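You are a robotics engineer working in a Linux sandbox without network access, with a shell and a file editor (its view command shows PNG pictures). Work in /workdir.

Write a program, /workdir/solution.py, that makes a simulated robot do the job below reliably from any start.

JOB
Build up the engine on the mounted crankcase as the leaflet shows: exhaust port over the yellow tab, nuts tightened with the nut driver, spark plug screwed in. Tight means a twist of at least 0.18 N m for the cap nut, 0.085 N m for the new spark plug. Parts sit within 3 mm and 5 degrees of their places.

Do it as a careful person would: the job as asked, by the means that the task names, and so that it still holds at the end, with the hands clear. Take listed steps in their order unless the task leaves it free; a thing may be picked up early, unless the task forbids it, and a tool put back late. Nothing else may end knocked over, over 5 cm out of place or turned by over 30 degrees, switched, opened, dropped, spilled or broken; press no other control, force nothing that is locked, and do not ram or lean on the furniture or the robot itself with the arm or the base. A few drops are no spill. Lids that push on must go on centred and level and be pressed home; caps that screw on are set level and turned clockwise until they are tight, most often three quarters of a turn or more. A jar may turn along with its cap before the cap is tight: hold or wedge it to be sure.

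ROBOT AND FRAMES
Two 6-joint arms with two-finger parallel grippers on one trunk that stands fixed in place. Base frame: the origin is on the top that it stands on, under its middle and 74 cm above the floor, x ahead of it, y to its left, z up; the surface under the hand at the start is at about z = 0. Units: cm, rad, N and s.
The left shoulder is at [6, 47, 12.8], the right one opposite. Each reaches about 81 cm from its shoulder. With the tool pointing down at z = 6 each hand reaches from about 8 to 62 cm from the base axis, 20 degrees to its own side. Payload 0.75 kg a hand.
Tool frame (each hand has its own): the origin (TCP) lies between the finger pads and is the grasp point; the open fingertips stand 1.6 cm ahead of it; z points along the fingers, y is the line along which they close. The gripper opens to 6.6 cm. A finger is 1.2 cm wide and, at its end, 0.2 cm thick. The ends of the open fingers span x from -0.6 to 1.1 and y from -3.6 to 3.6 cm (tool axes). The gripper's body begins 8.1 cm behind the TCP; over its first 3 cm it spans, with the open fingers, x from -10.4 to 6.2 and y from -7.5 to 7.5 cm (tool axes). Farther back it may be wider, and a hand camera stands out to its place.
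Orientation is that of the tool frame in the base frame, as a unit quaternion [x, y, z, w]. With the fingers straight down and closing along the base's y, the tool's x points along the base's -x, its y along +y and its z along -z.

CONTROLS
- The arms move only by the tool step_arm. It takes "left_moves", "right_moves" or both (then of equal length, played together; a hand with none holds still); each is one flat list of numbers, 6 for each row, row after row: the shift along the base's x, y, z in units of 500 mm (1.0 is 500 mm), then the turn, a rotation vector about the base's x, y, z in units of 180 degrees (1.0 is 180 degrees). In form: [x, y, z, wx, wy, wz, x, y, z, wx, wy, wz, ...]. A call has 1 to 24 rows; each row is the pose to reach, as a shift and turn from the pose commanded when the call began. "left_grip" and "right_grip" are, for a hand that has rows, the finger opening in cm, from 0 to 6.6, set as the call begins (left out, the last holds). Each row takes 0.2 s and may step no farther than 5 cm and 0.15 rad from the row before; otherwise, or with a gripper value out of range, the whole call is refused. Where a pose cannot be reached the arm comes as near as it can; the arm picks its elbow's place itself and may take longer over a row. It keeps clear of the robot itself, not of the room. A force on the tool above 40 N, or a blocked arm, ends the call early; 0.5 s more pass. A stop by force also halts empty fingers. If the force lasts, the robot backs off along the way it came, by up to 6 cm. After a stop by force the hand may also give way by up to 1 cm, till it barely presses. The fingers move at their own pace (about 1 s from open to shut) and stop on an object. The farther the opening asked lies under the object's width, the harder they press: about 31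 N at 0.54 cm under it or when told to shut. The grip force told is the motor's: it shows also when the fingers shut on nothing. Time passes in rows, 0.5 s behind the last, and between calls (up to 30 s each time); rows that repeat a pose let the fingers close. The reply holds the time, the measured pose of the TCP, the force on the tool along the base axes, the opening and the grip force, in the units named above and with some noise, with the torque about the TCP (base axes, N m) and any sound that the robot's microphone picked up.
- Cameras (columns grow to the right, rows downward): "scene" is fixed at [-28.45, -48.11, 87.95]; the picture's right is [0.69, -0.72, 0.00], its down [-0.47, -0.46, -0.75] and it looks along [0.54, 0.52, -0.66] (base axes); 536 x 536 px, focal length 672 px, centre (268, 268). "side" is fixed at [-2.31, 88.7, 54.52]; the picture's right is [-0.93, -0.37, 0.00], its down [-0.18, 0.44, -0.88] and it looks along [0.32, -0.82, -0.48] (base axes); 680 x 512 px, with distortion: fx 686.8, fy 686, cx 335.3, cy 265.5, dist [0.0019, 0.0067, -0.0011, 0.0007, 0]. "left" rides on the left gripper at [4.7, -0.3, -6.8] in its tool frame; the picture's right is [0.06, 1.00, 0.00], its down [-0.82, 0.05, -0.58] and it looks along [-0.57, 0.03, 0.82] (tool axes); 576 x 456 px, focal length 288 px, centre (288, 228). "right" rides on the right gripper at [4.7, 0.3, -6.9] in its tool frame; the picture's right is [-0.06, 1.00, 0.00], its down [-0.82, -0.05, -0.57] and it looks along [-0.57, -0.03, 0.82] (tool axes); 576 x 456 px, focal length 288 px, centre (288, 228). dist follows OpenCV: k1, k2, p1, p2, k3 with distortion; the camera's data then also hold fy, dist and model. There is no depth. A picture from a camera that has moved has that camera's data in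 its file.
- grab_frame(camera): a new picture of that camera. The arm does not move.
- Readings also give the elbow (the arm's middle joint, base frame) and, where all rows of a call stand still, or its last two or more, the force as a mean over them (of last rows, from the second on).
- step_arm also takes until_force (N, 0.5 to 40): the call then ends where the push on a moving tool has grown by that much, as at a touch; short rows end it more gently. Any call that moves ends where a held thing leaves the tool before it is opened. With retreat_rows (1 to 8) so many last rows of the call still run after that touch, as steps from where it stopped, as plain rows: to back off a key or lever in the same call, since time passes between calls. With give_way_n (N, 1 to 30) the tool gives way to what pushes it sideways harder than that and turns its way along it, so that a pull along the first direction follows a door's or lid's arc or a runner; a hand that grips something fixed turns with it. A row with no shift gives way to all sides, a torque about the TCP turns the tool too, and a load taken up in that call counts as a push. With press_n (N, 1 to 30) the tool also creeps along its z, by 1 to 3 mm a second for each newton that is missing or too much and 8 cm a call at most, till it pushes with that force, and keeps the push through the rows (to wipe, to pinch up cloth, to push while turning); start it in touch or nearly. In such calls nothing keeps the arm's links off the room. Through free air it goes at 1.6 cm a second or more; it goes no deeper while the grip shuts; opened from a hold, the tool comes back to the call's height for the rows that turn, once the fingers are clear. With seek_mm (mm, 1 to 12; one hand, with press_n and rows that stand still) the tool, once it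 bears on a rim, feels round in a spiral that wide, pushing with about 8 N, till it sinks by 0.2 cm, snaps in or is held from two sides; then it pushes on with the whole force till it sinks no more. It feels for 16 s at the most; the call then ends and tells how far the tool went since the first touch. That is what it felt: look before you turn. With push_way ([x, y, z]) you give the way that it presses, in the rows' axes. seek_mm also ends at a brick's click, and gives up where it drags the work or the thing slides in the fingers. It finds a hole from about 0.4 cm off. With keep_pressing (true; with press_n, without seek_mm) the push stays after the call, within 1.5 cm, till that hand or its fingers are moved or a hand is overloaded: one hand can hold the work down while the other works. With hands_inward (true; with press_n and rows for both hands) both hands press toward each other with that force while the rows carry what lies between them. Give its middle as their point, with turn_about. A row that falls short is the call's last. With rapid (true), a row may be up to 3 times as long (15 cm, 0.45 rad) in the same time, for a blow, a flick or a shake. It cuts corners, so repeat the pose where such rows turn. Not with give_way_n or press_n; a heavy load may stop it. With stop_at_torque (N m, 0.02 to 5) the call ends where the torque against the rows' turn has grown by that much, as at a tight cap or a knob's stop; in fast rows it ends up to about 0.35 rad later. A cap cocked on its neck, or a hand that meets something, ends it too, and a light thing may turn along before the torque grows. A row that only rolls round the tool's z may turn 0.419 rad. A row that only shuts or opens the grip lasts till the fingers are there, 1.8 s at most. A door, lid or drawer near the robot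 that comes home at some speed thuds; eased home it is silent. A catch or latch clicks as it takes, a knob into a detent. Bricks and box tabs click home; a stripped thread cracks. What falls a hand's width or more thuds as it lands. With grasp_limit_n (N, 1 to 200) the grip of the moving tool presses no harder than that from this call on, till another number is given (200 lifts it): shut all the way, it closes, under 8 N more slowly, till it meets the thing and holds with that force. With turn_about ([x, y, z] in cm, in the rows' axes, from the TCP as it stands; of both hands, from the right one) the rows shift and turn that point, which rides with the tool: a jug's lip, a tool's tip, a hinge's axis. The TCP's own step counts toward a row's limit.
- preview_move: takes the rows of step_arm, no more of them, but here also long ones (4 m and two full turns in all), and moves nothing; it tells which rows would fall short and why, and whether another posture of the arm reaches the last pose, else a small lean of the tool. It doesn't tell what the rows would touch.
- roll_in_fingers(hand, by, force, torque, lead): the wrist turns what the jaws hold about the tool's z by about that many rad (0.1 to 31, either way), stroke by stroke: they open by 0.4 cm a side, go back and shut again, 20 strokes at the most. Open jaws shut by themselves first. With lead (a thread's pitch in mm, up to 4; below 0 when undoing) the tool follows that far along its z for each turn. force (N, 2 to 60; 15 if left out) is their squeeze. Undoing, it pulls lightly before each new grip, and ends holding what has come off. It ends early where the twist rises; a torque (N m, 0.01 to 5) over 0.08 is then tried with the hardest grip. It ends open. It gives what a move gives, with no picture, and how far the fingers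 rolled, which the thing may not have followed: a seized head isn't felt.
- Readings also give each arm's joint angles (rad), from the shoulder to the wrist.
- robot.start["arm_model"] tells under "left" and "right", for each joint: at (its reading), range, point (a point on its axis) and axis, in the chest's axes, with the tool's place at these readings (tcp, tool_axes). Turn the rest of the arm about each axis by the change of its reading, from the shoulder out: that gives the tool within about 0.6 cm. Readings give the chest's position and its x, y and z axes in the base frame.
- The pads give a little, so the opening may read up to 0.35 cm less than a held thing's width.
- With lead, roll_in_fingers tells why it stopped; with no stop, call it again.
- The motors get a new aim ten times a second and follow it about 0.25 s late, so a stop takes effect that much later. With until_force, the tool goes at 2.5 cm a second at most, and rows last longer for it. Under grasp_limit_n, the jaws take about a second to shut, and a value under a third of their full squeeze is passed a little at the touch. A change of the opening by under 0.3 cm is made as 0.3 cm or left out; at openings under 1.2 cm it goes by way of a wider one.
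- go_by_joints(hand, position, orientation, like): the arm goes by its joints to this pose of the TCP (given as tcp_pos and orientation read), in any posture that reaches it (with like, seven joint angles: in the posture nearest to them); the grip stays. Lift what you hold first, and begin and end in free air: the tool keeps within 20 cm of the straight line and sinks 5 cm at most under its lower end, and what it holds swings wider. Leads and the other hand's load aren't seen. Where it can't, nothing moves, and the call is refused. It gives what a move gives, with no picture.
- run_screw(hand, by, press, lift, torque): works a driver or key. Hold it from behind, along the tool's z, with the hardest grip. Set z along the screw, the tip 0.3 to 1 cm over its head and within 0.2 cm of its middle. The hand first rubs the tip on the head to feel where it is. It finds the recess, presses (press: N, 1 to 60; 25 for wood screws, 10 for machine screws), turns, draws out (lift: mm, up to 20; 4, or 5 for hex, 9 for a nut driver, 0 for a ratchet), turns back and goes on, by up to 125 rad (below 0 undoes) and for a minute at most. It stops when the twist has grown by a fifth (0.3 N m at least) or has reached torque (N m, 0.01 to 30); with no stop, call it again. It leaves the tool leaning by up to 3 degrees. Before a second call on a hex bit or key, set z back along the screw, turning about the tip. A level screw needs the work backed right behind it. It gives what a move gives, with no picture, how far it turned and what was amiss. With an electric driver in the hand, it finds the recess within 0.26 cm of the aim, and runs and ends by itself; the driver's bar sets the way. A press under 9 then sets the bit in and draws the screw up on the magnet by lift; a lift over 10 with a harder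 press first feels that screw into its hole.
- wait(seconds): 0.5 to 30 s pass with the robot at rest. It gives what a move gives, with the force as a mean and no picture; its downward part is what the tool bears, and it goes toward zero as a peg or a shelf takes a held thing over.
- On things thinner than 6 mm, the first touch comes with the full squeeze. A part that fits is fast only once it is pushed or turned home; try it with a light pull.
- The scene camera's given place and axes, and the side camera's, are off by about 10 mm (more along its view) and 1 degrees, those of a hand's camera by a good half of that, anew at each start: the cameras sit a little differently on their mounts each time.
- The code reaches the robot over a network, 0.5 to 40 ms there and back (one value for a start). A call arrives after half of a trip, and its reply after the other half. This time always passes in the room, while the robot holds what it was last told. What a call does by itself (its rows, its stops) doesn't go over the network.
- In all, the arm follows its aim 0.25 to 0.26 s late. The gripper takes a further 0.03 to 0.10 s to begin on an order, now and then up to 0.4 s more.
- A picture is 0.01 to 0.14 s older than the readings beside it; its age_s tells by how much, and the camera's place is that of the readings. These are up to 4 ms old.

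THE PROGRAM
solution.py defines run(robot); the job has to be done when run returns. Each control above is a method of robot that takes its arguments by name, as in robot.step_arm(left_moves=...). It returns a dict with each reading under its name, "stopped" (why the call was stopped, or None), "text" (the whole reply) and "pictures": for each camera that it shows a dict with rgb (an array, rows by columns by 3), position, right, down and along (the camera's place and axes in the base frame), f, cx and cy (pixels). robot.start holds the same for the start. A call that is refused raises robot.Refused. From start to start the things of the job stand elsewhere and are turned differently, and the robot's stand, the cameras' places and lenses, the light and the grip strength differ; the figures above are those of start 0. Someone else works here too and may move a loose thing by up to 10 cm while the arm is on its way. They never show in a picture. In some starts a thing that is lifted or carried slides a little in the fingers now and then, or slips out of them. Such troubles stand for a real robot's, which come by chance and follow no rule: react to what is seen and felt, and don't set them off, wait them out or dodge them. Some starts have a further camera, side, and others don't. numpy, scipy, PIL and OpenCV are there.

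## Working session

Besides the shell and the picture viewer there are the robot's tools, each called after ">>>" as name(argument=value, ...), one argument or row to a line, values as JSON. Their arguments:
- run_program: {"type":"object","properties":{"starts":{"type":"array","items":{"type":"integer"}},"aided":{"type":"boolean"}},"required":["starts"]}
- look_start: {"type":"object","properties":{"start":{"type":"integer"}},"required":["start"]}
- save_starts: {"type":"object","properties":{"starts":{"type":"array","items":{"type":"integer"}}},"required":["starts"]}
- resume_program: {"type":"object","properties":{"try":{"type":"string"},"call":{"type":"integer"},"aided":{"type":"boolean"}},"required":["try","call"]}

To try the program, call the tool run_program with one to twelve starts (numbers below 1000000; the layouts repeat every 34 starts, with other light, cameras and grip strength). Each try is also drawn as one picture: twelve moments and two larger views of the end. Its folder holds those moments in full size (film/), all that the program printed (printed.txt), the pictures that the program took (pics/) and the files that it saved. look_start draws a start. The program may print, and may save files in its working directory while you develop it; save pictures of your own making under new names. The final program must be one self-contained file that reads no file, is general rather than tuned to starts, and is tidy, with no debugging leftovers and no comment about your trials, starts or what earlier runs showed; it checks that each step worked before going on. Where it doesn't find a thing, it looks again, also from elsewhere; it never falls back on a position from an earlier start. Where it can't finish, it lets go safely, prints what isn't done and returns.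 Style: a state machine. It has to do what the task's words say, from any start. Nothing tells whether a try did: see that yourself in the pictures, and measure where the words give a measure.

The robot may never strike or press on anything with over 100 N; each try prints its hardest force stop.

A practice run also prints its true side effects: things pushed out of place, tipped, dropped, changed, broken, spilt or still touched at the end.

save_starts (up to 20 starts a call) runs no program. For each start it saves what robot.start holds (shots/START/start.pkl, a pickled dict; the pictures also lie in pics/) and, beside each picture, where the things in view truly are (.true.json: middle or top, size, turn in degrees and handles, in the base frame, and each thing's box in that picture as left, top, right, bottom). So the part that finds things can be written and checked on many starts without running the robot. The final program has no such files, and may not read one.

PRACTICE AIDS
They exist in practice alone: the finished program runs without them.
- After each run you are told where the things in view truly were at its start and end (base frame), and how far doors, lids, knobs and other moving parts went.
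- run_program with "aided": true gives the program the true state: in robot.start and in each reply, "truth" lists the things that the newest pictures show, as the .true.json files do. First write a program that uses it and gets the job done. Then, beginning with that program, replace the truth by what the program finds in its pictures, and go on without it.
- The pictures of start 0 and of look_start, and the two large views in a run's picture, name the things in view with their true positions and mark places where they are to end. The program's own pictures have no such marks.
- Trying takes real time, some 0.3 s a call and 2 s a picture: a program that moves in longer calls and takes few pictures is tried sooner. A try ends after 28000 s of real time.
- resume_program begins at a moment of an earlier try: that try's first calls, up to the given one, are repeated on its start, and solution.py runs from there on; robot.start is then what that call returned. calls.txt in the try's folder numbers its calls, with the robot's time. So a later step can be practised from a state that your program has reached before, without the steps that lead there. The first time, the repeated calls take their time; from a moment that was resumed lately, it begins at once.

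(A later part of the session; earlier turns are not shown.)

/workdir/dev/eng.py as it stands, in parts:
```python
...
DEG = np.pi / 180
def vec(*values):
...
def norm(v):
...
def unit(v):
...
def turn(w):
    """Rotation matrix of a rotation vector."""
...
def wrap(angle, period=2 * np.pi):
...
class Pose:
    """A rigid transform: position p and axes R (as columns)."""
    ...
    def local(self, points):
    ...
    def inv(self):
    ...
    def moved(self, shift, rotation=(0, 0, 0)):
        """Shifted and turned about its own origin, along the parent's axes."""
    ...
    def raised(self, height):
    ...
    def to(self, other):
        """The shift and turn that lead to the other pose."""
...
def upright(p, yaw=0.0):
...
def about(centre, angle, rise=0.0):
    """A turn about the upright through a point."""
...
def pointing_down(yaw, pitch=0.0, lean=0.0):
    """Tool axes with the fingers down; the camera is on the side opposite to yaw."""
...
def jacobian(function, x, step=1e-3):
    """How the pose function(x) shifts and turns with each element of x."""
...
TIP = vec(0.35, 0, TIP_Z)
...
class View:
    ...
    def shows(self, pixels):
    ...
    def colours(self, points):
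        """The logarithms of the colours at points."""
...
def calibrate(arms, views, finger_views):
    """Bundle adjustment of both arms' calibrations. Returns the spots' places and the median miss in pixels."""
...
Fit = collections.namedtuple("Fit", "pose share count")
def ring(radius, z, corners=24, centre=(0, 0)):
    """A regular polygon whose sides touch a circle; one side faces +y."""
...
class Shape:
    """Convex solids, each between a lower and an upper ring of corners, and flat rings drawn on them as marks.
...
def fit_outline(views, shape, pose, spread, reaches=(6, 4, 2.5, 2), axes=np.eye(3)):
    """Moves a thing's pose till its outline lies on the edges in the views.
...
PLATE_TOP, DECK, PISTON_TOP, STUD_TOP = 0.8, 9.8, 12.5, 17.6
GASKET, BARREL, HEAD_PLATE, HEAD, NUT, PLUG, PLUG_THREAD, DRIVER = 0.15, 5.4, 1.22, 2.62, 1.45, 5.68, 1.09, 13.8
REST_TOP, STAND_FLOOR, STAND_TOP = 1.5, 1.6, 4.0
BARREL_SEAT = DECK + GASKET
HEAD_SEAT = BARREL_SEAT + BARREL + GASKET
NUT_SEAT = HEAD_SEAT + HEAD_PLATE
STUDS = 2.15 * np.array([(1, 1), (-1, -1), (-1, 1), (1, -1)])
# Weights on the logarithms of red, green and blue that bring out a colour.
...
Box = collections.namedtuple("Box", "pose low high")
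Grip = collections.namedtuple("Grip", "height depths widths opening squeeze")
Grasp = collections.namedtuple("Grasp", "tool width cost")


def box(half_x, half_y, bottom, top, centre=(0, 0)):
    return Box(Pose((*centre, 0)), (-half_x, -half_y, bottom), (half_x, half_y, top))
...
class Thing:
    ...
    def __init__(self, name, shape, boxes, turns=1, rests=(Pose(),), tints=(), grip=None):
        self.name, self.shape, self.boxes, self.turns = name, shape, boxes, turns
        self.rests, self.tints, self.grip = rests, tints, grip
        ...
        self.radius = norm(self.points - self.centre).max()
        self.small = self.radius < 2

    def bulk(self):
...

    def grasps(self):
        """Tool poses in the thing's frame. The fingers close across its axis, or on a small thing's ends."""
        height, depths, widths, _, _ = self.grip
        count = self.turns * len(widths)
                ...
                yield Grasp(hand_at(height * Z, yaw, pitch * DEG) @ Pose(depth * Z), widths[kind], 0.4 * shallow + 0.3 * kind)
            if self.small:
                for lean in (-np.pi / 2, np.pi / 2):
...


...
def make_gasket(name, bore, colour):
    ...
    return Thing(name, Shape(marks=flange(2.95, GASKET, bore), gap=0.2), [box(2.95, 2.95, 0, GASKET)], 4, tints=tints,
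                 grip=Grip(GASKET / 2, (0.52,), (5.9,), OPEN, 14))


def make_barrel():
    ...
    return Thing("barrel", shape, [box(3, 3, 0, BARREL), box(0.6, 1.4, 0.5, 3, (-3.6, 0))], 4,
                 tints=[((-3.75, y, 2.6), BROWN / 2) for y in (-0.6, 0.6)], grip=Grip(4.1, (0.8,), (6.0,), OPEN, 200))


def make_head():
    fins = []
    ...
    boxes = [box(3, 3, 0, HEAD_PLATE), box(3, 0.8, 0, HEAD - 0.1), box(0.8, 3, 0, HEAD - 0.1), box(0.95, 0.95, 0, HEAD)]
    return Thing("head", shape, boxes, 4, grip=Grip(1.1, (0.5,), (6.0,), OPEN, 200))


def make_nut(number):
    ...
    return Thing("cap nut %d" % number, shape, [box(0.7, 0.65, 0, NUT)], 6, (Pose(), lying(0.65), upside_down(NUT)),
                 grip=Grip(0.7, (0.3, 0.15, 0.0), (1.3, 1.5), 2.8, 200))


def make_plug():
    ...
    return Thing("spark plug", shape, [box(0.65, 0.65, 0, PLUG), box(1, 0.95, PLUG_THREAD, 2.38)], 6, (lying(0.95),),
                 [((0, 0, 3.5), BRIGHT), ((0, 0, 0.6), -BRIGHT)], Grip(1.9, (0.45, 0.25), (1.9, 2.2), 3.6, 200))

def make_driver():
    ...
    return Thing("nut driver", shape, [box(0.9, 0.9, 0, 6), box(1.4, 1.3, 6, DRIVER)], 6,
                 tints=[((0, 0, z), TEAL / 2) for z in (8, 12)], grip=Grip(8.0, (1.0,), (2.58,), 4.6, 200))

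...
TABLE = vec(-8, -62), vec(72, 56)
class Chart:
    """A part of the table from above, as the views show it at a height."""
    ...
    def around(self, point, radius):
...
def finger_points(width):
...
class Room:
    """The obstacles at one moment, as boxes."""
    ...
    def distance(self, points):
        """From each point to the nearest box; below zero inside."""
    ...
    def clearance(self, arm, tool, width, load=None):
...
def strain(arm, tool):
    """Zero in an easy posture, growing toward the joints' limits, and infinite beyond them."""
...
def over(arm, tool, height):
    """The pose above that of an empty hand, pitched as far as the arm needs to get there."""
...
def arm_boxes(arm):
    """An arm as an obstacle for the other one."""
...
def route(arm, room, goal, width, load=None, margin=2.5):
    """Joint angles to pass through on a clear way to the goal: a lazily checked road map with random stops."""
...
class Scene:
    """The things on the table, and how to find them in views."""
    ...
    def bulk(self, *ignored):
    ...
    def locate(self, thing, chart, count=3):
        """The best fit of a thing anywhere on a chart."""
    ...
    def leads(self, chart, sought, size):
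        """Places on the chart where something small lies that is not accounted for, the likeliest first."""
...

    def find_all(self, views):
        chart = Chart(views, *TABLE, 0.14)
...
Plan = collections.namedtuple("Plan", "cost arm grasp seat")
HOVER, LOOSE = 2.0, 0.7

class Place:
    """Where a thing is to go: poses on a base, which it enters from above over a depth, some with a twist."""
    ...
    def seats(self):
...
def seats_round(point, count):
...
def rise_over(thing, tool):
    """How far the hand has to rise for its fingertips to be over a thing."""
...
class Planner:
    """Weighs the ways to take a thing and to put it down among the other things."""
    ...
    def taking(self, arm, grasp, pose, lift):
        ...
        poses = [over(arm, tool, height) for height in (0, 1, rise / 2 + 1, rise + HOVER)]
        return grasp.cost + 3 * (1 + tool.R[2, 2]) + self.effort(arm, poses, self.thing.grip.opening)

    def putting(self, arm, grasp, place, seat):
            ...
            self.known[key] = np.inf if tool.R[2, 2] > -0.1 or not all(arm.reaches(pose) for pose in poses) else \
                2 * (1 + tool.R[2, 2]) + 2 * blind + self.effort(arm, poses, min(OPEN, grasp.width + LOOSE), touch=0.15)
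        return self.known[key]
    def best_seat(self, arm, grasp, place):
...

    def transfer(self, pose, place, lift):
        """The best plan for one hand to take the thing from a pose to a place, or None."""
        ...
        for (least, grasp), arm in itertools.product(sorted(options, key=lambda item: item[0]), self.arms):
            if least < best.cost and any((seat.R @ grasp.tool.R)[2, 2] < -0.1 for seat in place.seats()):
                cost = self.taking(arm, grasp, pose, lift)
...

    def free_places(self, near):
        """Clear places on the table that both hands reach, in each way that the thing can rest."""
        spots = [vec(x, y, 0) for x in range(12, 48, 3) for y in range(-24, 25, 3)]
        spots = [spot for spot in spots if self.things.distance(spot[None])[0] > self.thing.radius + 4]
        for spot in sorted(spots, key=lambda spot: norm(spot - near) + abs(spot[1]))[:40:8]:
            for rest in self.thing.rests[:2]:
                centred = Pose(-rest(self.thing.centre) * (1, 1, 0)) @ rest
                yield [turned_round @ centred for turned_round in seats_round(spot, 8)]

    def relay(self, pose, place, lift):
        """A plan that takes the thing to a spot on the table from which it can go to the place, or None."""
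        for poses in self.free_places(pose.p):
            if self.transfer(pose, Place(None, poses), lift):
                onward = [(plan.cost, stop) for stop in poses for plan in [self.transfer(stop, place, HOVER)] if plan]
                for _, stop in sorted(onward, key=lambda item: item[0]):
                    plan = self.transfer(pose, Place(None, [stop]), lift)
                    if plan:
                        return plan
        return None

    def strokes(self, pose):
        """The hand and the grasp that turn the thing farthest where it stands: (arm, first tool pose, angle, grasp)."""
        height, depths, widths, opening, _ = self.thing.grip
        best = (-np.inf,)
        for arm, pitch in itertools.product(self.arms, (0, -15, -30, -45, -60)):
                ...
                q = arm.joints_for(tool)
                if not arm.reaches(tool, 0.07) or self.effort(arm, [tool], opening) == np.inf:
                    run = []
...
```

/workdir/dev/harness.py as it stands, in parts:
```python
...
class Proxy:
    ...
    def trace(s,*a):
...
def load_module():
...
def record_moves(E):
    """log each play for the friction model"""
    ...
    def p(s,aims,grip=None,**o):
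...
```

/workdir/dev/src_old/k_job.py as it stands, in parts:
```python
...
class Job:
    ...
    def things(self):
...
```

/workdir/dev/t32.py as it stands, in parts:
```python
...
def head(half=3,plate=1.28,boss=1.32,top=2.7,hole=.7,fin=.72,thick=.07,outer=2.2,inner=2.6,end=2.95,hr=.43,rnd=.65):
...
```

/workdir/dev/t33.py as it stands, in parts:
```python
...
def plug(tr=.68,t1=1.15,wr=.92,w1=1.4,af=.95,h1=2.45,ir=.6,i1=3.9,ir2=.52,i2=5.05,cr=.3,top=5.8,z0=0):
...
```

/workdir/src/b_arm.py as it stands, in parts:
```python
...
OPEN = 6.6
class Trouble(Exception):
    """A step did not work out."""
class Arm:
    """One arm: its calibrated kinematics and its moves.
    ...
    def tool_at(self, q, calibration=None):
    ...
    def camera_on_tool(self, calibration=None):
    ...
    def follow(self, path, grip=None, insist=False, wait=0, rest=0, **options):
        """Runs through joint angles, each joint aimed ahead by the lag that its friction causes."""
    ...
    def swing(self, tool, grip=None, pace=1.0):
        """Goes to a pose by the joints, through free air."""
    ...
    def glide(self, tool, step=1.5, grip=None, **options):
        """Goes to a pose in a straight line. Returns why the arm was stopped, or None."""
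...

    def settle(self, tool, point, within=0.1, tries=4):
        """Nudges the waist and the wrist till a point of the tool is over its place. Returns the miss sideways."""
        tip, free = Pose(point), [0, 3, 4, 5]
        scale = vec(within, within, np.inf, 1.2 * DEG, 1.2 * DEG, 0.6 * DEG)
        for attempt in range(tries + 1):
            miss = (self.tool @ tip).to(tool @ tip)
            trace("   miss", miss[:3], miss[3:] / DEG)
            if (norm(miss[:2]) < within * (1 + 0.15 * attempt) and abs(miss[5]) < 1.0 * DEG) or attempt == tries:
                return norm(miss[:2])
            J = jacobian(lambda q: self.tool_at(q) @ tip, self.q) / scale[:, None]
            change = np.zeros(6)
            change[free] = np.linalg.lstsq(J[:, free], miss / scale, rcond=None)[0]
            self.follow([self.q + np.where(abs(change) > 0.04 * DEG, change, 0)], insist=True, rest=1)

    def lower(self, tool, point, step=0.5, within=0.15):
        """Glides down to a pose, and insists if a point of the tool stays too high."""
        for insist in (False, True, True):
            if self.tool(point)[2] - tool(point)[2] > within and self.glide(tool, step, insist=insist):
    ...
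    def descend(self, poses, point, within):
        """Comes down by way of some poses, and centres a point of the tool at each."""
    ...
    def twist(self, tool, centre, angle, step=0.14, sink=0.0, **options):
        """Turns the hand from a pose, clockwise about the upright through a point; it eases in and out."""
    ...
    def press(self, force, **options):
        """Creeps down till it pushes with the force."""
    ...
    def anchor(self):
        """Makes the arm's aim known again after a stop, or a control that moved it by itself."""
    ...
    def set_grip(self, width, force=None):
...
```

View /workdir/view/a.png

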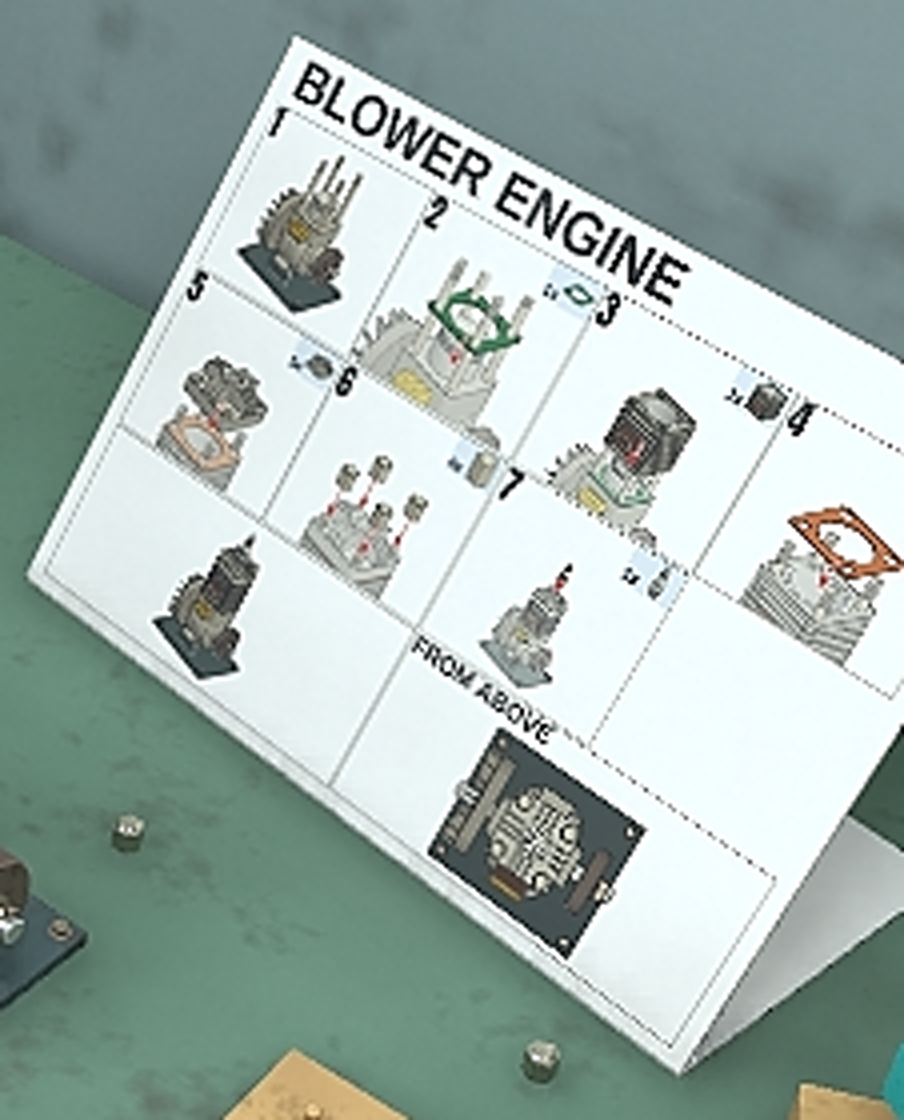

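```bash
cd /workdir && python3 - <<'EOF'
def sub(f,a,b):
    s=open(f).read(); assert a in s,(f,a); open(f,'w').write(s.replace(a,b,1))
F='src/f_things.py'
sub(F,'[(1, 1), (-1, -1), (-1, 1), (1, -1)]','[(-1, -1), (1, 1), (-1, 1), (1, -1)]')
sub(F,'"height depths widths opening squeeze"','"height depths widths slack squeeze play"')
sub(F,'''Grasp = collections.namedtuple("Grasp", "tool width cost")
''','''Grasp = collections.namedtuple("Grasp", "tool width cost")
# How far a thing may lie off in the fingers: along the pads, across them and upward, then turned about these.
LOOSE_PLAY, SNUG_PLAY = vec(0.3, 0.1, 0.2, 0.02, 0.1, 0.03), vec(0.2, 0.03, 0.03, 0.005, 0.03, 0.01)
''')
sub(F,'self.small = self.radius < 2\n','self.small = self.radius < 3.5\n')
sub(F,'if self.small:','if self.centre[2] < 1 and self.small:')
sub(F,'height, depths, widths, _, _ = self.grip','height, depths, widths = self.grip[:3]')
sub(F,'''    def grasps(self):''','''    def opening(self, grasp):
        return min(OPEN, grasp.width + self.grip.slack)

    def grasps(self):''')
sub(F,'(5.9,), OPEN, 14)','(5.9,), 0.7, 14, LOOSE_PLAY)')
sub(F,'(0.8,), (6.0,), OPEN, 200)','(0.8,), (6.0,), 0.6, 200, LOOSE_PLAY)')
sub(F,'(0.5,), (6.0,), OPEN, 200)','(0.5,), (6.0,), 0.6, 200, LOOSE_PLAY)')
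sub(F,'(1.3, 1.5), 2.8, 200)','(1.3, 1.5), 0.9, 200, SNUG_PLAY)')
sub(F,'(1.9, 2.2), 3.6, 200)','(1.9, 2.2), 1.4, 200, SNUG_PLAY * 2)')
sub(F,'(2.58,), 4.6, 200)','(2.58,), 2.2, 200, LOOSE_PLAY)')
F='src/j_plan.py'
sub(F,'HOVER, LOOSE = 2.0, 0.7','HOVER = 2.0')
sub(F,'poses, self.thing.grip.opening)','poses, self.thing.opening(grasp))')
sub(F,'min(OPEN, grasp.width + LOOSE)','self.thing.opening(grasp)')
sub(F,'height, depths, widths, opening, _ = self.thing.grip','height, depths, widths = self.thing.grip[:3]')
sub(F,'[tool], opening)','[tool], self.thing.opening(grasp))')
s=open(F).read(); i=s.index('    def free_places('); j=s.index('    def strokes(')
s=s[:i]+'''    def free_places(self, near):
        """Clear places on the table, in each way that the thing can rest."""
        spots = np.array([(x, y, 0.0) for x in range(12, 48, 3) for y in range(-36, 37, 3)])
        spots = spots[(self.things.distance(spots) > self.thing.radius + 4.5) & (norm(spots - near * (1, 1, 0)) > 3)]
        for spot in sorted(spots, key=lambda spot: norm(spot - near) + abs(spot[1]) / 2)[:21:10]:
            for rest in self.thing.rests:
                centred = Pose(-rest(self.thing.centre) * (1, 1, 0)) @ rest
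                yield Place(None, [seat @ centred for seat in seats_round(spot, 8)])

    def relay(self, pose, place, lift):
        """A plan that takes the thing to a spot on the table, if possible one from which it can go on to the place."""
        first = None
        for stop in self.free_places(pose.p):
            plan = self.transfer(pose, stop, lift)
            first = first or plan
            if plan and place:
                onward = [(plan.cost, seat) for seat in stop.poses for plan in [self.transfer(seat, place, HOVER, 3.0)] if plan]
                for _, seat in sorted(onward, key=lambda item: item[0]):
                    plan = self.transfer(pose, Place(None, [seat]), lift)
                    if plan:
                        return plan
        return first

'''+s[j:]
s=s.replace('def transfer(self, pose, place, lift):','def transfer(self, pose, place, lift, good=0.0):').replace('if least < best.cost and any(','if max(least, good) < best.cost and any(')
open(F,'w').write(s)
F='src/b_arm.py'
s=open(F).read(); i=s.index('    def settle('); j=s.index('    def lower(')
s=s[:i]+'''    def settle(self, tool, point, within=0.1, tries=4):
        """Nudges the joints, the light ones by preference, till a point of the tool is over its place."""
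        tip, scale = Pose(point), vec(within, within, 0.2, 1.2 * DEG, 1.2 * DEG, 0.6 * DEG)
        for attempt in range(tries + 1):
            miss = (self.tool @ tip).to(tool @ tip)
            trace("   miss", miss[:3], miss[3:] / DEG)
            if (norm(miss[:2]) < within * (1 + 0.15 * attempt) and abs(miss[5]) < 1.0 * DEG) or attempt == tries:
                return
            J, wanted = jacobian(lambda q: self.tool_at(q) @ tip, self.q) / scale[:, None], miss * (1, 1, 0, 1, 1, 1) / scale
            for free in ([0, 3, 4, 5], [0, 2, 3, 4, 5], [0, 1, 2, 3, 4, 5]):
                change = np.zeros(6)
                change[free] = np.linalg.lstsq(J[:, free], wanted, rcond=None)[0]
                if norm(J @ change - wanted) < 1.1:
                    break
            self.follow([self.q + np.where(abs(change) > 0.04 * DEG, change, 0)], insist=True, rest=1)

'''+s[j:]
open(F,'w').write(s)
F='src/i_scene.py'
s=open(F).read(); i=s.index('    def find_all(')
s=s[:i]+'''    def candidates(self, thing, chart):
        """Poses on a chart at which a lost thing may be, the likeliest first."""
        if thing.small:
            centred = Pose(-thing.centre) if thing is self.plug else Pose()
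            return [upright(place) @ centred for place in self.leads(chart, [thing], 0.7 if thing is self.plug else 0.28)[:5]]
        fit = self.locate(thing, chart)
        return [fit.pose] if fit else []

    def find_all(self, views):
        """Finds the things on the table. The small ones are placed only roughly."""
        chart = Chart(views, *TABLE, 0.14)
        for thing in [*self.supports, self.leaflet, *self.gaskets, self.barrel, self.head, self.driver]:
            home = self.rest if thing in self.gaskets else self.stand if thing is self.driver else None
            fit = self.locate(thing, chart.around(home.pose.p, home.radius + 2) if home else chart)
            if fit is None or fit.share < 0.3:
                raise Trouble("the %s is not to be seen" % thing.name)
            thing.pose = fit.pose
        if self.leaflet.pose.local(0 * Z)[1] > 0:
            self.leaflet.pose = self.leaflet.pose @ upright(0 * Z, np.pi)
        fits = [self.locate(self.plug, chart.around(place, 5)) for place in self.leads(chart, [self.plug], 0.7)[:2]]
        self.plug.pose = max(filter(None, fits), key=lambda fit: fit.share, default=Fit(None, 0, 0)).pose
        for nut, place in zip(self.nuts, self.leads(chart, self.nuts, 0.28)):
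            nut.pose = upright(place)

    def lift_for(self, thing):
        """How far a thing has to be lifted straight up to be free of what it is on or in."""
        for base, radius, rim in ((self.crankcase, 3.6, STUD_TOP + NUT * (thing is self.driver)), (self.stand, 1, STAND_TOP)):
            if norm(base.pose.local(thing.pose.p)[:2]) < radius:
                return max(HOVER, rim + 1.2 - thing.pose.p[2])
        return HOVER


def hollow_end(pose, views):
    """Above zero if a cap nut's hole is where its pose has it, below if it is at the other end, None if no end shows."""
    signs = []
    for z, outward in ((0.02, -1), (NUT - 0.2, 1)):
        darkness = [np.median(view.colours(pose(ring(0.55, z, 12))).mean(1)) - np.median(view.colours(pose(ring(0.17, z, 12))).mean(1))
                    for view in views if outward * unit(view.camera.p - pose(z * Z)) @ pose.R[:, 2] > 0.35]
        if darkness:
            signs.append(outward * (0.34 - max(darkness)))
    trace("hollow", signs)
    return sum(signs) if signs else None
'''
open(F,'w').write(s)
EOF
cat > src/k_cell.py <<'EOF'


# ----------------------------------------------------------------------------- moving about and looking

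# Poses of the left hand that together show its half of the table: x, y, z, yaw, pitch and lean.
SURVEY = [(37, 44, 30, 90, -5, 0), (29, 17, 30, 80, 25, 0), (17, 22, 30, 40, 25, 0), (28, 33, 30, -30, -5, -15),
          (30, 36, 30, -90, 25, 15), (16, 13, 30, 160, -5, 0), (38, 16, 30, 180, 25, 15), (35, 25, 30, 180, 25, 0)]
ANY_PITCH, ANY_TURN = (15, 0, 28, -12, -25), (0, 20, -20, 45, -45, 90, -90, 135, -135, 180)


class Hold:
    """A thing in a hand: its pose in the tool's frame, and the tool's axes that were level and upright when it was taken."""

    def __init__(self, arm, thing):
        self.arm, self.thing, self.width = arm, thing, arm.width
        self.pose = arm.tool.inv() @ thing.pose
        self.pose.p[1] -= self.pose(thing.centre)[1]
        up = unit(arm.tool.R[2] * (1, 0, 1))
        self.axes = np.c_[np.cross(Y, up), Y, up]

    @property
    def grasp(self):
        return Grasp(self.pose.inv(), self.width, 0)

    @property
    def where(self):
        return self.arm.tool @ self.pose


class Lookout:
    """Moves the hands among the things, and finds the things with the hands' cameras."""

    def __init__(self, robot):
        self.arms = [Arm(robot, "left"), Arm(robot, "right")]
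        self.scene, self.hold = Scene(), None
        self.views, self.finger_views = [], []
        self.engine_error = {}

    def other(self, arm):
        return self.arms[arm.side == "left"]

    def park(self, arm):
        goal = Pose((30, -50 * arm.sign, 32), pointing_down(0))
        if norm(arm.tool.p - goal.p) > 5:
            self.travel(arm, goal)

    def travel(self, arm, goal, grip=None):
        """Takes a hand, with what it holds, to a pose on a clear way."""
        if goal.p[1] * arm.sign > -32:
            self.park(self.other(arm))
        carried = [self.hold.thing] if self.hold else []
        load = self.hold.pose(self.hold.thing.points) if self.hold and self.hold.arm is arm else None
        room = Room(self.scene.bulk(*carried) + arm_boxes(self.other(arm)))
        for q in route(arm, room, goal, max(arm.width, grip or 0), load):
            arm.swing(arm.tool_at(q), grip)

    def sweep(self, shift=0.0):
        """Views of the whole table from high above, by one hand after the other."""
        views = []
        for arm in self.arms:
            self.park(arm)
        for arm in self.arms:
            mirror = -arm.sign
            for k, (x, y, z, yaw, pitch, lean) in enumerate(SURVEY):
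                tilt = pointing_down(mirror * (yaw + 4 * shift) * DEG, pitch * DEG, mirror * lean * DEG)
                arm.swing(Pose((x, mirror * (y + shift), z), tilt), OPEN)
                views.append(arm.look())
                if k == 0 and len(self.finger_views) < 2:
                    arm.set_grip(2.0)
                    self.finger_views.append(arm.look())
                    arm.set_grip(OPEN)
            arm.swing(Pose((30, 50 * mirror, 32), pointing_down(0)))
        return views

    def viewpoint(self, arm, point, yaw, distance, pitches=ANY_PITCH, turns=ANY_TURN):
        """A clear pose from which the arm's camera sees the point, with the hand as near to the yaw as may be."""
        room = Room(self.scene.bulk())
        for farther, aside, pitch in itertools.product((0, 4, 9), turns, pitches):
            R, eye = pointing_down(yaw + aside * DEG, pitch * DEG), arm.camera_on_tool()
            tool = Pose(point - R @ eye((distance + farther) * unit(vec(0, -0.3, 1))), R)
            sight = np.linspace(point, tool(eye.p), 24)
            inside = room.distance(sight) < 0
            if strain(arm, tool) < 0.5 and room.clearance(arm, tool, OPEN) > 1.5 and not inside[np.argmin(inside):].any():
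                return tool
        return None

    def look_at(self, point, distance, asides=(0,), yaw=None, **options):
        """Views of a point by the nearer hand, turned aside from a yaw or from the way that it reaches out."""
        for arm in sorted(self.arms, key=lambda arm: norm(arm.shoulder - point)):
            ahead, views = np.arctan2(*(point - arm.shoulder)[1::-1]) if yaw is None else yaw, []
            for aside in asides:
                tool = self.viewpoint(arm, point, ahead + aside * DEG, distance, **options)
                if tool is not None:
                    self.travel(arm, tool, OPEN)
                    views.append(arm.look())
            if views:
                return views
        return []

    def survey(self):
        """Calibrates the arms and finds the things."""
        for arm in self.arms:
            arm.anchor()
        self.views += self.sweep(len(self.views) / 8)
        calibrate(self.arms, self.views, self.finger_views)
        self.scene.find_all(self.views)

    def measure_crankcase(self):
        """Takes close views of the studs from all round, and notes how each arm is off there."""
        crankcase, close = self.scene.crankcase, []
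        point = crankcase.pose((0, 0, 14.5))
        for arm in self.arms:
            outward = np.arctan2(*(point - arm.shoulder)[1::-1])
            for aside, pitches in ((0, (-10, -25)), (60, (10, -10, -25)), (120, (25, 35)), (-60, (-10, -25)), (-120, (25, 35))):
                tool = self.viewpoint(arm, point, outward + aside * DEG, 15, pitches, np.sign(aside) * vec(0, -15, -30))
                if tool is not None:
                    self.travel(arm, tool, OPEN)
                    close.append(arm.look())
        calibrate(self.arms, self.views + close, self.finger_views)
        fit = fit_outline(close, crankcase.shape, crankcase.pose, vec(1, 1, 0.1, 0.002, 0.002, 0.1), (10, 8, 6, 4, 3, 2))
        trace("crank", fit.pose.p, fit.pose.yaw / DEG, fit.share, len(close))
        if fit.share < 0.35:
            raise Trouble("the studs are not to be seen")
        crankcase.pose = fit.pose
        for arm in self.arms:
            own = [view for view in close if view.arm is arm] or close
            seen = fit_outline(own, crankcase.shape, fit.pose, vec(0.2, 0.2, 0.2, 0.003, 0.003, 0.02), (3, 2, 2)).pose
            self.engine_error[arm.side] = seen @ fit.pose.inv()
            trace("crank", arm.side, fit.pose.to(seen)[:3])

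    def confirm(self, thing, views, shift=0.3, rise=0.05, tilt=0.01):
        """Refits a thing near its known pose. Returns whether the views show it there."""
        guesses = [thing.pose] + [thing.pose.moved(0.7 * shift * way) for way in (X, Y, -X, -Y)]
        reaches = (5, 3, 2) if thing.small else (10, 7, 4, 2.5, 2)
        fit = max((fit_outline(views, thing.shape, guess, vec(shift, shift, rise, tilt, tilt, 0.1), reaches) for guess in guesses),
                  key=lambda fit: fit.share * fit.count)
        tint = self.scene.tint(thing, fit.pose, views)
        trace("confirm", thing.name, fit.share, fit.count, "tint", tint, thing.pose.to(fit.pose)[:3], thing.pose.to(fit.pose)[3:] / DEG)
        if fit.share < 0.42 or fit.count < 15 or (thing in self.scene.gaskets and tint < 0.15):
            return False
        thing.pose = fit.pose
        return True

    def inspect(self, thing):
        """Looks closely at where a thing should be, and measures how it lies. Returns whether it is there."""
        point = thing.pose(thing.centre)
        if not thing.small:
            views = self.look_at(point, 11 + thing.radius, pitches=(-25, -15, -35) if thing is self.scene.driver else ANY_PITCH)
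            return bool(views) and self.confirm(thing, views, 0.6, 0.1)
        views = self.look_at(point, 12, (0, 90))
        if not views or point[2] > DECK:
            return bool(views) and self.confirm(thing, views, 0.2, 0.3)
        fit = self.scene.locate(thing, Chart(views, point[:2] - thing.radius - 1.2, point[:2] + thing.radius + 1.2, 0.05), 2)
        if fit is None or fit.share * fit.count / (fit.count + 30) < 0.3:
            return False
        thing.pose = fit.pose
        return thing is self.scene.plug or self.tell_ends(thing, views)

    def tell_ends(self, nut, views):
        """Finds out at which end a cap nut is open."""
        axis = nut.pose.R[:, 2]
        if abs(axis[2]) < 0.7:
            for way in (axis, -axis):
                views = views + self.look_at(nut.pose(nut.centre), 12, yaw=np.arctan2(way[1], way[0]),
                                             pitches=(-20, -10, -30), turns=(0, 20, -20, 35, -35))
        hollow = hollow_end(nut.pose, views)
        if hollow is None:
            return False
        if hollow < 0:
            nut.pose = nut.pose @ Pose(NUT * Z, turn(np.pi * Y))
        return self.confirm(nut, views, 0.15)

    def search(self, thing):
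        """Looks for a thing round its last place, then all over the table."""
        for near in ([] if thing.pose is None else [thing.pose(thing.centre) * (1, 1, 0)]) + [None]:
            thing.pose = None
            if near is None:
                chart = Chart(self.sweep(3.0), *TABLE, 0.14)
            else:
                chart = Chart(self.look_at(near, 24, (0, 100, -100)), near[:2] - 15, near[:2] + 15, 0.12)
            for pose in self.scene.candidates(thing, chart) if chart.views else []:
                thing.pose = pose
                if self.inspect(thing):
                    return
                self.scene.dismissed.append(pose(thing.centre))
        thing.pose, self.scene.dismissed = None, []
        raise Trouble("the %s is nowhere to be seen" % thing.name)
EOF
cat > src/l_hands.py <<'EOF'


# ----------------------------------------------------------------------------- handling things

STUD_END = Shape(turned((0.345, NUT_SEAT - STUD_TOP), (0.335, 0)), gap=0.08)
SIXTH = np.pi / 3


class Hands(Lookout):
    """Takes things, puts them in their places, and screws them home."""

    def planner(self, thing):
        return Planner(self.scene, self.arms, thing)

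    def hover_over(self, arm, thing, tool, opening):
        """Brings the open hand over a thing, and measures the thing from there."""
        self.travel(arm, over(arm, tool, rise_over(thing, tool) + HOVER), opening)
        if not self.confirm(thing, [arm.look()], tilt=0.02):
            raise Trouble("the %s is not where it was" % thing.name)

    def reach_round(self, arm, thing, tool):
        """Lowers the open fingers round a thing."""
        rise = rise_over(thing, tool)
        heights = [rise + 0.5, rise / 2] if rise > 1.4 else [rise + 0.5]
        arm.descend([over(arm, tool, height) for height in heights], TIP, thing.grip.slack / 6)
        arm.lower(tool, TIP, within=0.08)
        arm.settle(tool, TIP, 0.12)

    def withdraw(self, arm, thing, tool):
        """Raises the open fingers from round a thing."""
        rise = rise_over(thing, tool)
        for height in (rise / 2, rise + HOVER):
            if arm.glide(over(arm, tool, height), 0.8):
                raise Trouble("the %s hand met something on its way up" % arm.side)

    def take(self, thing, arm, grasp):
        self.hover_over(arm, thing, thing.pose @ grasp.tool, thing.opening(grasp))
        tool, lift = thing.pose @ grasp.tool, self.scene.lift_for(thing)
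        self.reach_round(arm, thing, tool)
        arm.set_grip(0, thing.grip.squeeze)
        trace("gripped", arm.width, grasp.width, arm.tool.to(tool)[:3])
        if not -0.4 < arm.width - grasp.width < 0.15:
            arm.set_grip(thing.opening(grasp))
            self.withdraw(arm, thing, tool)
            raise Trouble("the fingers did not close on the %s as they should" % thing.name)
        self.hold = Hold(arm, thing)
        if arm.glide(arm.tool.raised(lift), 0.7):
            raise Trouble("the %s did not come up" % thing.name)
        self.check_hold()

    def still_holds(self):
        return self.hold is not None and abs(self.hold.arm.width - self.hold.width) < 0.35

    def check_hold(self):
        """Measures how the held thing lies in the fingers. Returns the view."""
        hold, thing = self.hold, self.hold.thing
        if not self.still_holds():
            raise Trouble("the %s slipped out of the fingers" % thing.name)
        view, pads = hold.arm.look(), hold.pose(thing.grip.height * Z)
        guesses = [hold.pose.moved(shift * hold.axes[:, 0]) for shift in (0, 0.2, -0.2)]
        guesses += [hold.pose @ upright(0 * Z, SIXTH / 2)] * thing.small
        guesses += [Pose(pads, turn(angle * DEG * Y)) @ Pose(-pads) @ hold.pose for angle in (8, -8, 16, -16, 24, -24, 32, -32, 40, -40)]
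        reaches, best = (6, 4, 2.5, 2) if thing.small else (16, 12, 8, 6, 4, 2.5, 2), None
        for guess in guesses:
            fit = fit_outline([view], thing.shape, view.tool @ guess, thing.grip.play, reaches, view.tool.R @ hold.axes)
            if best is None or fit.share * fit.count > 1.15 * best.share * best.count:
                best = fit
        change = hold.pose.to(view.tool.inv() @ best.pose)
        trace("in hand", change[:3], change[3:] / DEG, best.share, best.count, hold.arm.width)
        if best.share > 0.3:
            hold.pose = view.tool.inv() @ best.pose
        return view

    def sight(self, place, seat, view):
        """Where a seat is for the hand that took the view."""
        scene = self.scene
        if place.base is None:
            return seat
        if place.base is scene.stand:
            before = scene.stand.pose
            if not self.confirm(scene.stand, [view], 0.5):
                raise Trouble("the driver's stand is not where it was")
            return scene.stand.pose @ before.inv() @ seat
        error = self.engine_error[view.arm.side]
        if seat.p[2] > NUT_SEAT - 0.3:
            fit = fit_outline([view], scene.head.shape, error @ scene.head.pose, vec(0.15, 0.15, 0.1, 0.003, 0.003, 0.02), (6, 4, 2.5, 2))
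            trace("head", (error @ scene.head.pose).to(fit.pose)[:3], (error @ scene.head.pose).to(fit.pose)[5] / DEG, fit.share, fit.count)
            if fit.share > 0.35 and fit.count > 40:
                error = fit.pose @ scene.head.pose.inv()
        seat = error @ seat
        if self.hold.thing in scene.nuts:
            end = upright(seat.p + (STUD_TOP - place.poses[0].p[2]) * Z)
            fit = fit_outline([view], STUD_END, end, vec(0.06, 0.06, 0.01, 0, 0, 0), (3, 2, 2))
            trace("stud", end.to(fit.pose)[:3], fit.share, fit.count)
            seat = seat.moved(end.to(fit.pose)[:3] * (fit.share > 0.5))
        return seat

    def put(self, place):
        """Carries the held thing to a place, sets it in and lets go."""
        hold, arm, thing = self.hold, self.hold.arm, self.hold.thing
        cost, planned = self.planner(thing).best_seat(arm, hold.grasp, place)
        if cost == np.inf:
            raise Trouble("the %s can't be put in its place as it is held" % thing.name)
        self.travel(arm, (planned @ hold.grasp.tool).raised(place.depth + HOVER))
        for attempt in range(4):
            seat = self.sight(place, planned, self.check_hold())
            tool = seat @ hold.grasp.tool
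            arm.descend([tool.raised(place.depth + height) for height in (1.0, 0.45)], hold.pose.p, 0.05 if place.depth else 0.2)
            if self.enter(place, seat, seek=attempt > 1):
                break
            if arm.glide(tool.raised(place.depth + HOVER), 0.5):
                raise Trouble("the %s did not come up again" % thing.name)
        else:
            raise Trouble("the %s does not go into its place" % thing.name)
        if not place.twist:
            self.slide_home(place, seat)
        tool, thing.pose = arm.tool, hold.where
        arm.set_grip(thing.opening(hold.grasp), 200)
        trace("released", seat.to(thing.pose)[:3], tool.to(arm.tool)[:3])
        self.hold = None
        self.withdraw(arm, thing, tool)
        return arm

    def enter(self, place, seat, seek):
        """Feels the held thing into the mouth of its place. Returns whether it is in."""
        hold, arm = self.hold, self.hold.arm
        if not place.depth:
            return True
        height = max(place.depth - 0.65, -0.3)
        tool = (seat @ hold.grasp.tool).raised(height)
        stopped = arm.glide(tool, 0.3, rest=1)
        trace("probe", seat.to(hold.where)[:3], "asked", height, arm.force)
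        if seek and not stopped and hold.where.p[2] > seat.p[2] + place.depth - 0.25:
            arm.press(7, seek_mm=4)
            tool = tool.moved(arm.tool.to(tool)[:3] * (-1, -1, 0))
            trace("sought", seat.to(hold.where)[:3])
        if stopped or (place.twist and arm.twist(tool, tool(hold.pose.p), place.twist, 0.1, height + 0.3, rest=1)):
            raise Trouble("the hand was stopped at the place of the %s" % hold.thing.name)
        trace("entered", seat.to(hold.where)[:3], seat.to(hold.where)[3:] / DEG, arm.force)
        if hold.thing.small:
            return self.resists_pull()
        self.check_hold()
        return hold.where.p[2] < seat.p[2] + (0.5 if place.twist else place.depth - 0.3)

    def resists_pull(self):
        """Tries with a light pull whether a thread has caught."""
        arm, low = self.hold.arm, self.hold.arm.tool
        arm.glide(low.raised(0.8), 0.4, rest=1)
        rise = arm.tool.p[2] - low.p[2]
        trace("pulled", rise, arm.force, arm.width)
        if rise < 0.4:
            arm.glide(low, 0.4)
        return rise < 0.4 and self.still_holds()

    def slide_home(self, place, seat):
        """Guides the held thing down to its seat, and presses where it sticks."""
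        hold, arm = self.hold, self.hold.arm
        tool = seat @ hold.grasp.tool
        last = max(seat.p[2] - tool(finger_points(0))[:, 2].min(), 0) if hold.thing in self.scene.gaskets else -0.15
        for height in [*np.arange(place.depth - 1.8, last + 0.5, -1.3), last]:
            if arm.glide(tool.raised(height), 0.5):
                raise Trouble("the %s was stopped on its way home" % hold.thing.name)
            if hold.where.p[2] > seat.p[2] + height + 0.3:
                arm.glide(tool.raised(height), 0.5, insist=True, rest=1)
            if hold.where.p[2] > seat.p[2] + height + 0.45 and place.depth:
                arm.press(8, seek_mm=3)
                trace("pressed", seat.to(hold.where)[:3])
            if hold.where.p[2] > seat.p[2] + height + 0.45:
                raise Trouble("the %s sticks on its way home" % hold.thing.name)
            arm.settle(tool.raised(height), hold.pose.p, 0.1 if hold.thing in self.scene.gaskets else 0.25, tries=2)

    def screw(self, thing, seat, torque):
        """Turns the plug, or the driver that stands on a nut, stroke by stroke till it has reached its seat and the torque."""
        arm, first, span, grasp = self.planner(thing).strokes(seat)
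        opening = thing.opening(grasp)

        def hand(angle):
            return about(centre, -angle) @ Pose(centre - seat.p) @ first

        def progress(pose):
            """How far a pose is turned clockwise from the beginning of a stroke."""
            return wrap(first.to(pose)[5] * 0 + (first @ grasp.tool.inv()).yaw - pose.yaw - span / 2) + span / 2

        centre = self.engine_error[arm.side](seat.p)
        rise = rise_over(thing, first) + HOVER
        at = min(np.linspace(0, span, 13), key=lambda angle: strain(arm, over(arm, hand(angle), rise))
                 + 3 * over(arm, hand(angle), rise).R[2, 2] + 0.1 * angle)
        self.hover_over(arm, thing, hand(at), opening)
        trace("standing", (thing.pose.p - centre), thing.pose.tilt / DEG, arm.side, span / DEG, np.arccos(-first.R[2, 2]) / DEG)
        self.reach_round(arm, thing, hand(at))
        begin, stroke = progress(thing.pose) % SIXTH, span // SIXTH * SIXTH
        step = 0.4 if first.R[2, 2] < -0.99 else 0.22
        turned = 0.0
        while turned < 10 * 2 * np.pi:
            if arm.twist(hand(at), centre, begin - at, step, grip=opening, wait=2):
                raise Trouble("the hand was stopped on its way back")
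            trace("back", hand(begin).to(arm.tool)[:3], hand(begin).to(arm.tool)[3:] / DEG)
            stopped = arm.twist(hand(begin), centre, span - begin, step, grip=0, wait=3, grasp_limit_n=12, stop_at_torque=0.6 * torque)
            at = progress(arm.tool @ grasp.tool.inv())
            turned += at - begin
            trace("stroke", turned / DEG, hand(at).to(arm.tool)[:3], hand(at).to(arm.tool)[3:] / DEG, arm.width, arm.torque, arm.force)
            if abs(arm.width - grasp.width) > 0.5:
                raise Trouble("the fingers lost the %s" % thing.name)
            if stopped:
                arm.set_grip(opening)
                arm.anchor()
                begin = at - SIXTH * (at > span - 25 * DEG and at > SIXTH)
                arm.twist(hand(at), centre, begin - at - 1e-3, 0.14)
                arm.descend([hand(begin)], TIP, 0.08)
                arm.set_grip(0, 200)
                base = arm.torque
                for k in range(12):
                    at = begin + 2.5 * DEG * (k + 1)
                    arm.twist(hand(at - 2.5 * DEG), centre, 2.5 * DEG, rest=1)
                    trace("tighten", k, "lag", (at - progress(arm.tool @ grasp.tool.inv())) / DEG, "M", arm.torque, base, arm.width, hand(at).to(arm.tool)[:3], arm.force)
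                    if arm.torque > OVER * torque:
                        break
                else:
                    begin = at % SIXTH
                    continue
                at = progress(arm.tool @ grasp.tool.inv())
                arm.glide(hand(at - 1.5 * DEG))
                arm.set_grip(opening)
                thing.pose = upright(seat.p, (arm.tool @ grasp.tool.inv()).yaw)
                self.withdraw(arm, thing, hand(at))
                return arm
            begin = span - stroke
        raise Trouble("the %s does not get tight" % thing.name)


OVER = 1.7
EOF
cat > src/m_job.py <<'EOF'


# ----------------------------------------------------------------------------- the job

# A step puts a thing in a place. With a torque it is then screwed down, by so much travel, till it is that tight.
Step = collections.namedtuple("Step", "words thing place torque travel", defaults=(0.0, 0.0))
LEAD_IN, NUT_TORQUE, PLUG_TORQUE, TRIES = 0.25, 0.18, 0.085, 7


def leaflet_steps(scene):
    steps = []
    for part, height, count in ((scene.gaskets[0], DECK, 4), (scene.barrel, BARREL_SEAT, 1),
                                (scene.gaskets[1], HEAD_SEAT - GASKET, 4), (scene.head, HEAD_SEAT, 4)):
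        steps.append(Step("fit the " + part.name, part, Place(scene.crankcase, seats_round(height * Z, count), STUD_TOP - height)))
    for nut, stud in zip(scene.nuts, STUDS):
        place = Place(scene.crankcase, seats_round(np.r_[stud, STUD_TOP - LEAD_IN], 24), LEAD_IN + 0.05, 45 * DEG)
        steps.append(Step("start " + nut.name, nut, place))
    for nut in scene.nuts:
        place = Place(nut, seats_round(0 * Z, 6), NUT, 60 * DEG)
        steps.append(Step("tighten " + nut.name, scene.driver, place, NUT_TORQUE, STUD_TOP - LEAD_IN - NUT_SEAT))
    steps.append(Step("put the driver back", scene.driver, Place(scene.stand, seats_round(STAND_FLOOR * Z, 6), STAND_TOP - STAND_FLOOR)))
    place = Place(scene.head, seats_round((HEAD - LEAD_IN) * Z, 24), LEAD_IN + 0.05, 45 * DEG)
    return steps + [Step("screw in the spark plug", scene.plug, place, PLUG_TORQUE, PLUG_THREAD - LEAD_IN)]


class Job:
    """The state machine: each state is a method that returns the next state."""

    def __init__(self, robot):
        self.hands, self.refused = Hands(robot), robot.Refused
        self.scene = self.hands.scene
        self.steps = leaflet_steps(self.scene)
        self.target, self.failures, self.tight = None, 0, False

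    @property
    def step(self):
        return self.steps[0]

    def run(self, state):
        while state:
            trace("==", state.__name__, self.steps and self.step.words)
            try:
                state = state()
            except (Trouble, self.refused) as trouble:
                print("Trouble: %s." % trouble)
                trace("TROUBLE", trouble)
                self.failures += 1
                state = self.recover if self.failures < TRIES else self.give_up if self.failures < TRIES + 2 else self.report

    def survey(self):
        self.hands.survey()
        self.hands.measure_crankcase()
        return self.find

    def find(self):
        thing = self.step.thing
        return self.decide if thing.pose is not None and self.hands.inspect(thing) else self.search

    def search(self):
        self.hands.search(self.step.thing)
        return self.decide

    def decide(self):
        """The thing has just been seen: is it in its place, and tight?"""
        thing, place = self.step.thing, self.step.place
        seat = min(place.seats(), key=lambda seat: norm(seat.to(thing.pose)[3:]))
        miss = seat.to(thing.pose)
        trace("off seat", miss[:3], miss[3:] / DEG)
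        if norm(miss[:2]) > 0.6 or not -0.5 - self.step.travel < miss[2] < 0.45 or thing.pose.tilt > 7 * DEG \
                or (not place.twist and thing is not self.scene.driver and abs(miss[5]) > 8 * DEG):
            return self.take
        if self.step.torque and not self.tight:
            return self.screw
        thing.pose = upright(seat.p - self.step.travel * Z, thing.pose.yaw if thing.turns == 6 else seat.yaw)
        if thing is self.scene.driver and self.step.torque:
            place.base.pose = thing.pose
        return self.advance

    def advance(self):
        done = self.steps.pop(0)
        print("Done: %s." % done.words)
        self.failures, self.tight = 0, False
        if not self.steps:
            return self.finish
        return self.decide if self.step.thing is done.thing else self.find

    def take(self):
        thing, place = self.step.thing, self.step.place
        planner, lift = self.hands.planner(thing), self.scene.lift_for(thing)
        plan, self.target = planner.transfer(thing.pose, place, lift), place
        if plan is None:
            self.failures += 1
            plan = planner.relay(thing.pose, place, lift) if self.failures < TRIES else None
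            if plan is None:
                raise Trouble("no hand can take the %s as it lies" % thing.name)
            self.target = Place(None, [plan.seat])
        trace("plan", plan.arm.side, plan.cost, plan.grasp.width, plan.grasp.cost, "tilts", *(np.arccos(-(p @ plan.grasp.tool).R[2, 2]) / DEG for p in (thing.pose, plan.seat)), self.target is place)
        self.hands.take(thing, plan.arm, plan.grasp)
        return self.put

    def put(self):
        arm = self.hands.put(self.target)
        return self.check(arm) if self.target is self.step.place else self.find

    def check(self, arm):
        return self.decide if self.hands.confirm(self.step.thing, [arm.look()], 0.2, 0.3, 0.03) else self.find

    def screw(self):
        step = self.step
        arm = self.hands.screw(step.thing, step.place.seats()[0].raised(-step.travel), step.torque)
        self.tight = True
        return self.check(arm)

    def recover(self):
        hands = self.hands
        for arm in hands.arms:
            arm.anchor()
        if not hands.engine_error:
            return self.survey
        if hands.still_holds():
            hands.check_hold()
            return self.put if self.failures % 2 else self.set_down
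        if hands.hold:
            hands.hold.thing.pose, hands.hold = upright(hands.hold.where.p * (1, 1, 0)), None
            return self.search
        return self.find

    def set_down(self):
        """Puts the held thing on the table, to take it anew."""
        hold = self.hands.hold
        planner = self.hands.planner(hold.thing)
        for place in planner.free_places(hold.where.p):
            if planner.best_seat(hold.arm, hold.grasp, place)[0] < np.inf:
                self.target = place
                return self.put
        raise Trouble("there is no place to set down the %s" % hold.thing.name)

    def give_up(self):
        for arm in self.hands.arms:
            arm.anchor()
        if self.hands.still_holds():
            self.set_down()
            self.hands.put(self.target)
        return self.finish

    def finish(self):
        for arm in self.hands.arms:
            self.hands.park(arm)
        return self.report

    def report(self):
        print("Not done: %s." % "; ".join(step.words for step in self.steps) if self.steps else "The engine is built.")


def run(robot):
    job = Job(robot)
    job.run(job.survey)
EOF
cat > dev/y1.py <<'EOF'
"""the whole job under the harness"""
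from harness import *
import glob
KEY={'base gasket':'base gasket','barrel':'barrel','head gasket':'head gasket','head':'cylinder head','spark plug':'plug','nut driver':'teal'}
def hook(E,job,rob):
    look=E.Arm.look
    def l(s):
        v=look(s)
        if job.steps and job.hands.engine_error:
            th=job.step.thing; key=KEY.get(th.name,'cap nut'); h=job.hands.hold; p=h.where if h else th.pose
            T=[t for t in getattr(rob,'last_truth',[]) if key in t['name']]
            if p is not None and T:
                t=min(T,key=lambda t:E.norm(np.array(t['centre'])-p(th.centre)))
                rob.trace('   truth',t['centre'],t['foot_top_z'],'yaw',t['yaw'],'tilt',t.get('tilt'),'mine',p(th.centre))
            else: rob.trace('   look')
        return v
    E.Arm.look=l
    adv=E.Job.advance; find=E.Job.find
    def advance(s):
        nxt=adv(s); snap(s,rob,'%d'%(14-len(s.steps)),nxt.__name__); return nxt
    E.Job.advance=advance
    sv=E.Job.survey
    def survey(s):
        nxt=sv(s); pickle.dump(strip(s,rob),open('views.pkl','wb')) if False else None; s.hands.views=[]; snap(s,rob,'0','find'); return nxt
    E.Job.survey=survey
def snap(job,rob,name,state):
    for a in job.hands.arms: a.robot=None
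    r,job.refused=job.refused,None
    try: pickle.dump((job,rob.n,state),open(f'snap_{name}.pkl','wb'))
    finally:
        job.refused=r
        for a in job.hands.arms: a.robot=rob
    rob.trace('SNAP',name,'call',rob.n,'real %.0f'%(time.time()-rob.t0))
def start(robot,resume=None):
    E=load_module()
    if resume:
        job,n,state=pickle.load(open(resume,'rb')); rob=Proxy(robot,n); job.refused=robot.Refused
        for a in job.hands.arms: a.robot=rob
        fresh=E.Scene()
        for a,b in zip(job.scene.things,fresh.things):
            pose=a.pose; a.__dict__.update(b.__dict__); a.pose=pose
        job.steps=E.leaflet_steps(job.scene)[-len(job.steps):]
    else:
        rob=Proxy(robot); job=E.Job(rob); state='survey'
    E.trace=rob.trace; record_moves(E); hook(E,job,rob)
    return E,job,rob,state
def run(robot):
    E,job,rob,state=start(robot)
    try: job.run(getattr(job,state))
    except Exception: rob.trace(traceback.format_exc()); raise
EOF
cat solution.py; python3 build.py; python3 -m pyflakes dev/eng.py 2>/dev/null | grep -v "'trace'" | head
```

```text
import sys; sys.path.insert(0,"/workdir/dev")
from x1 import run
```

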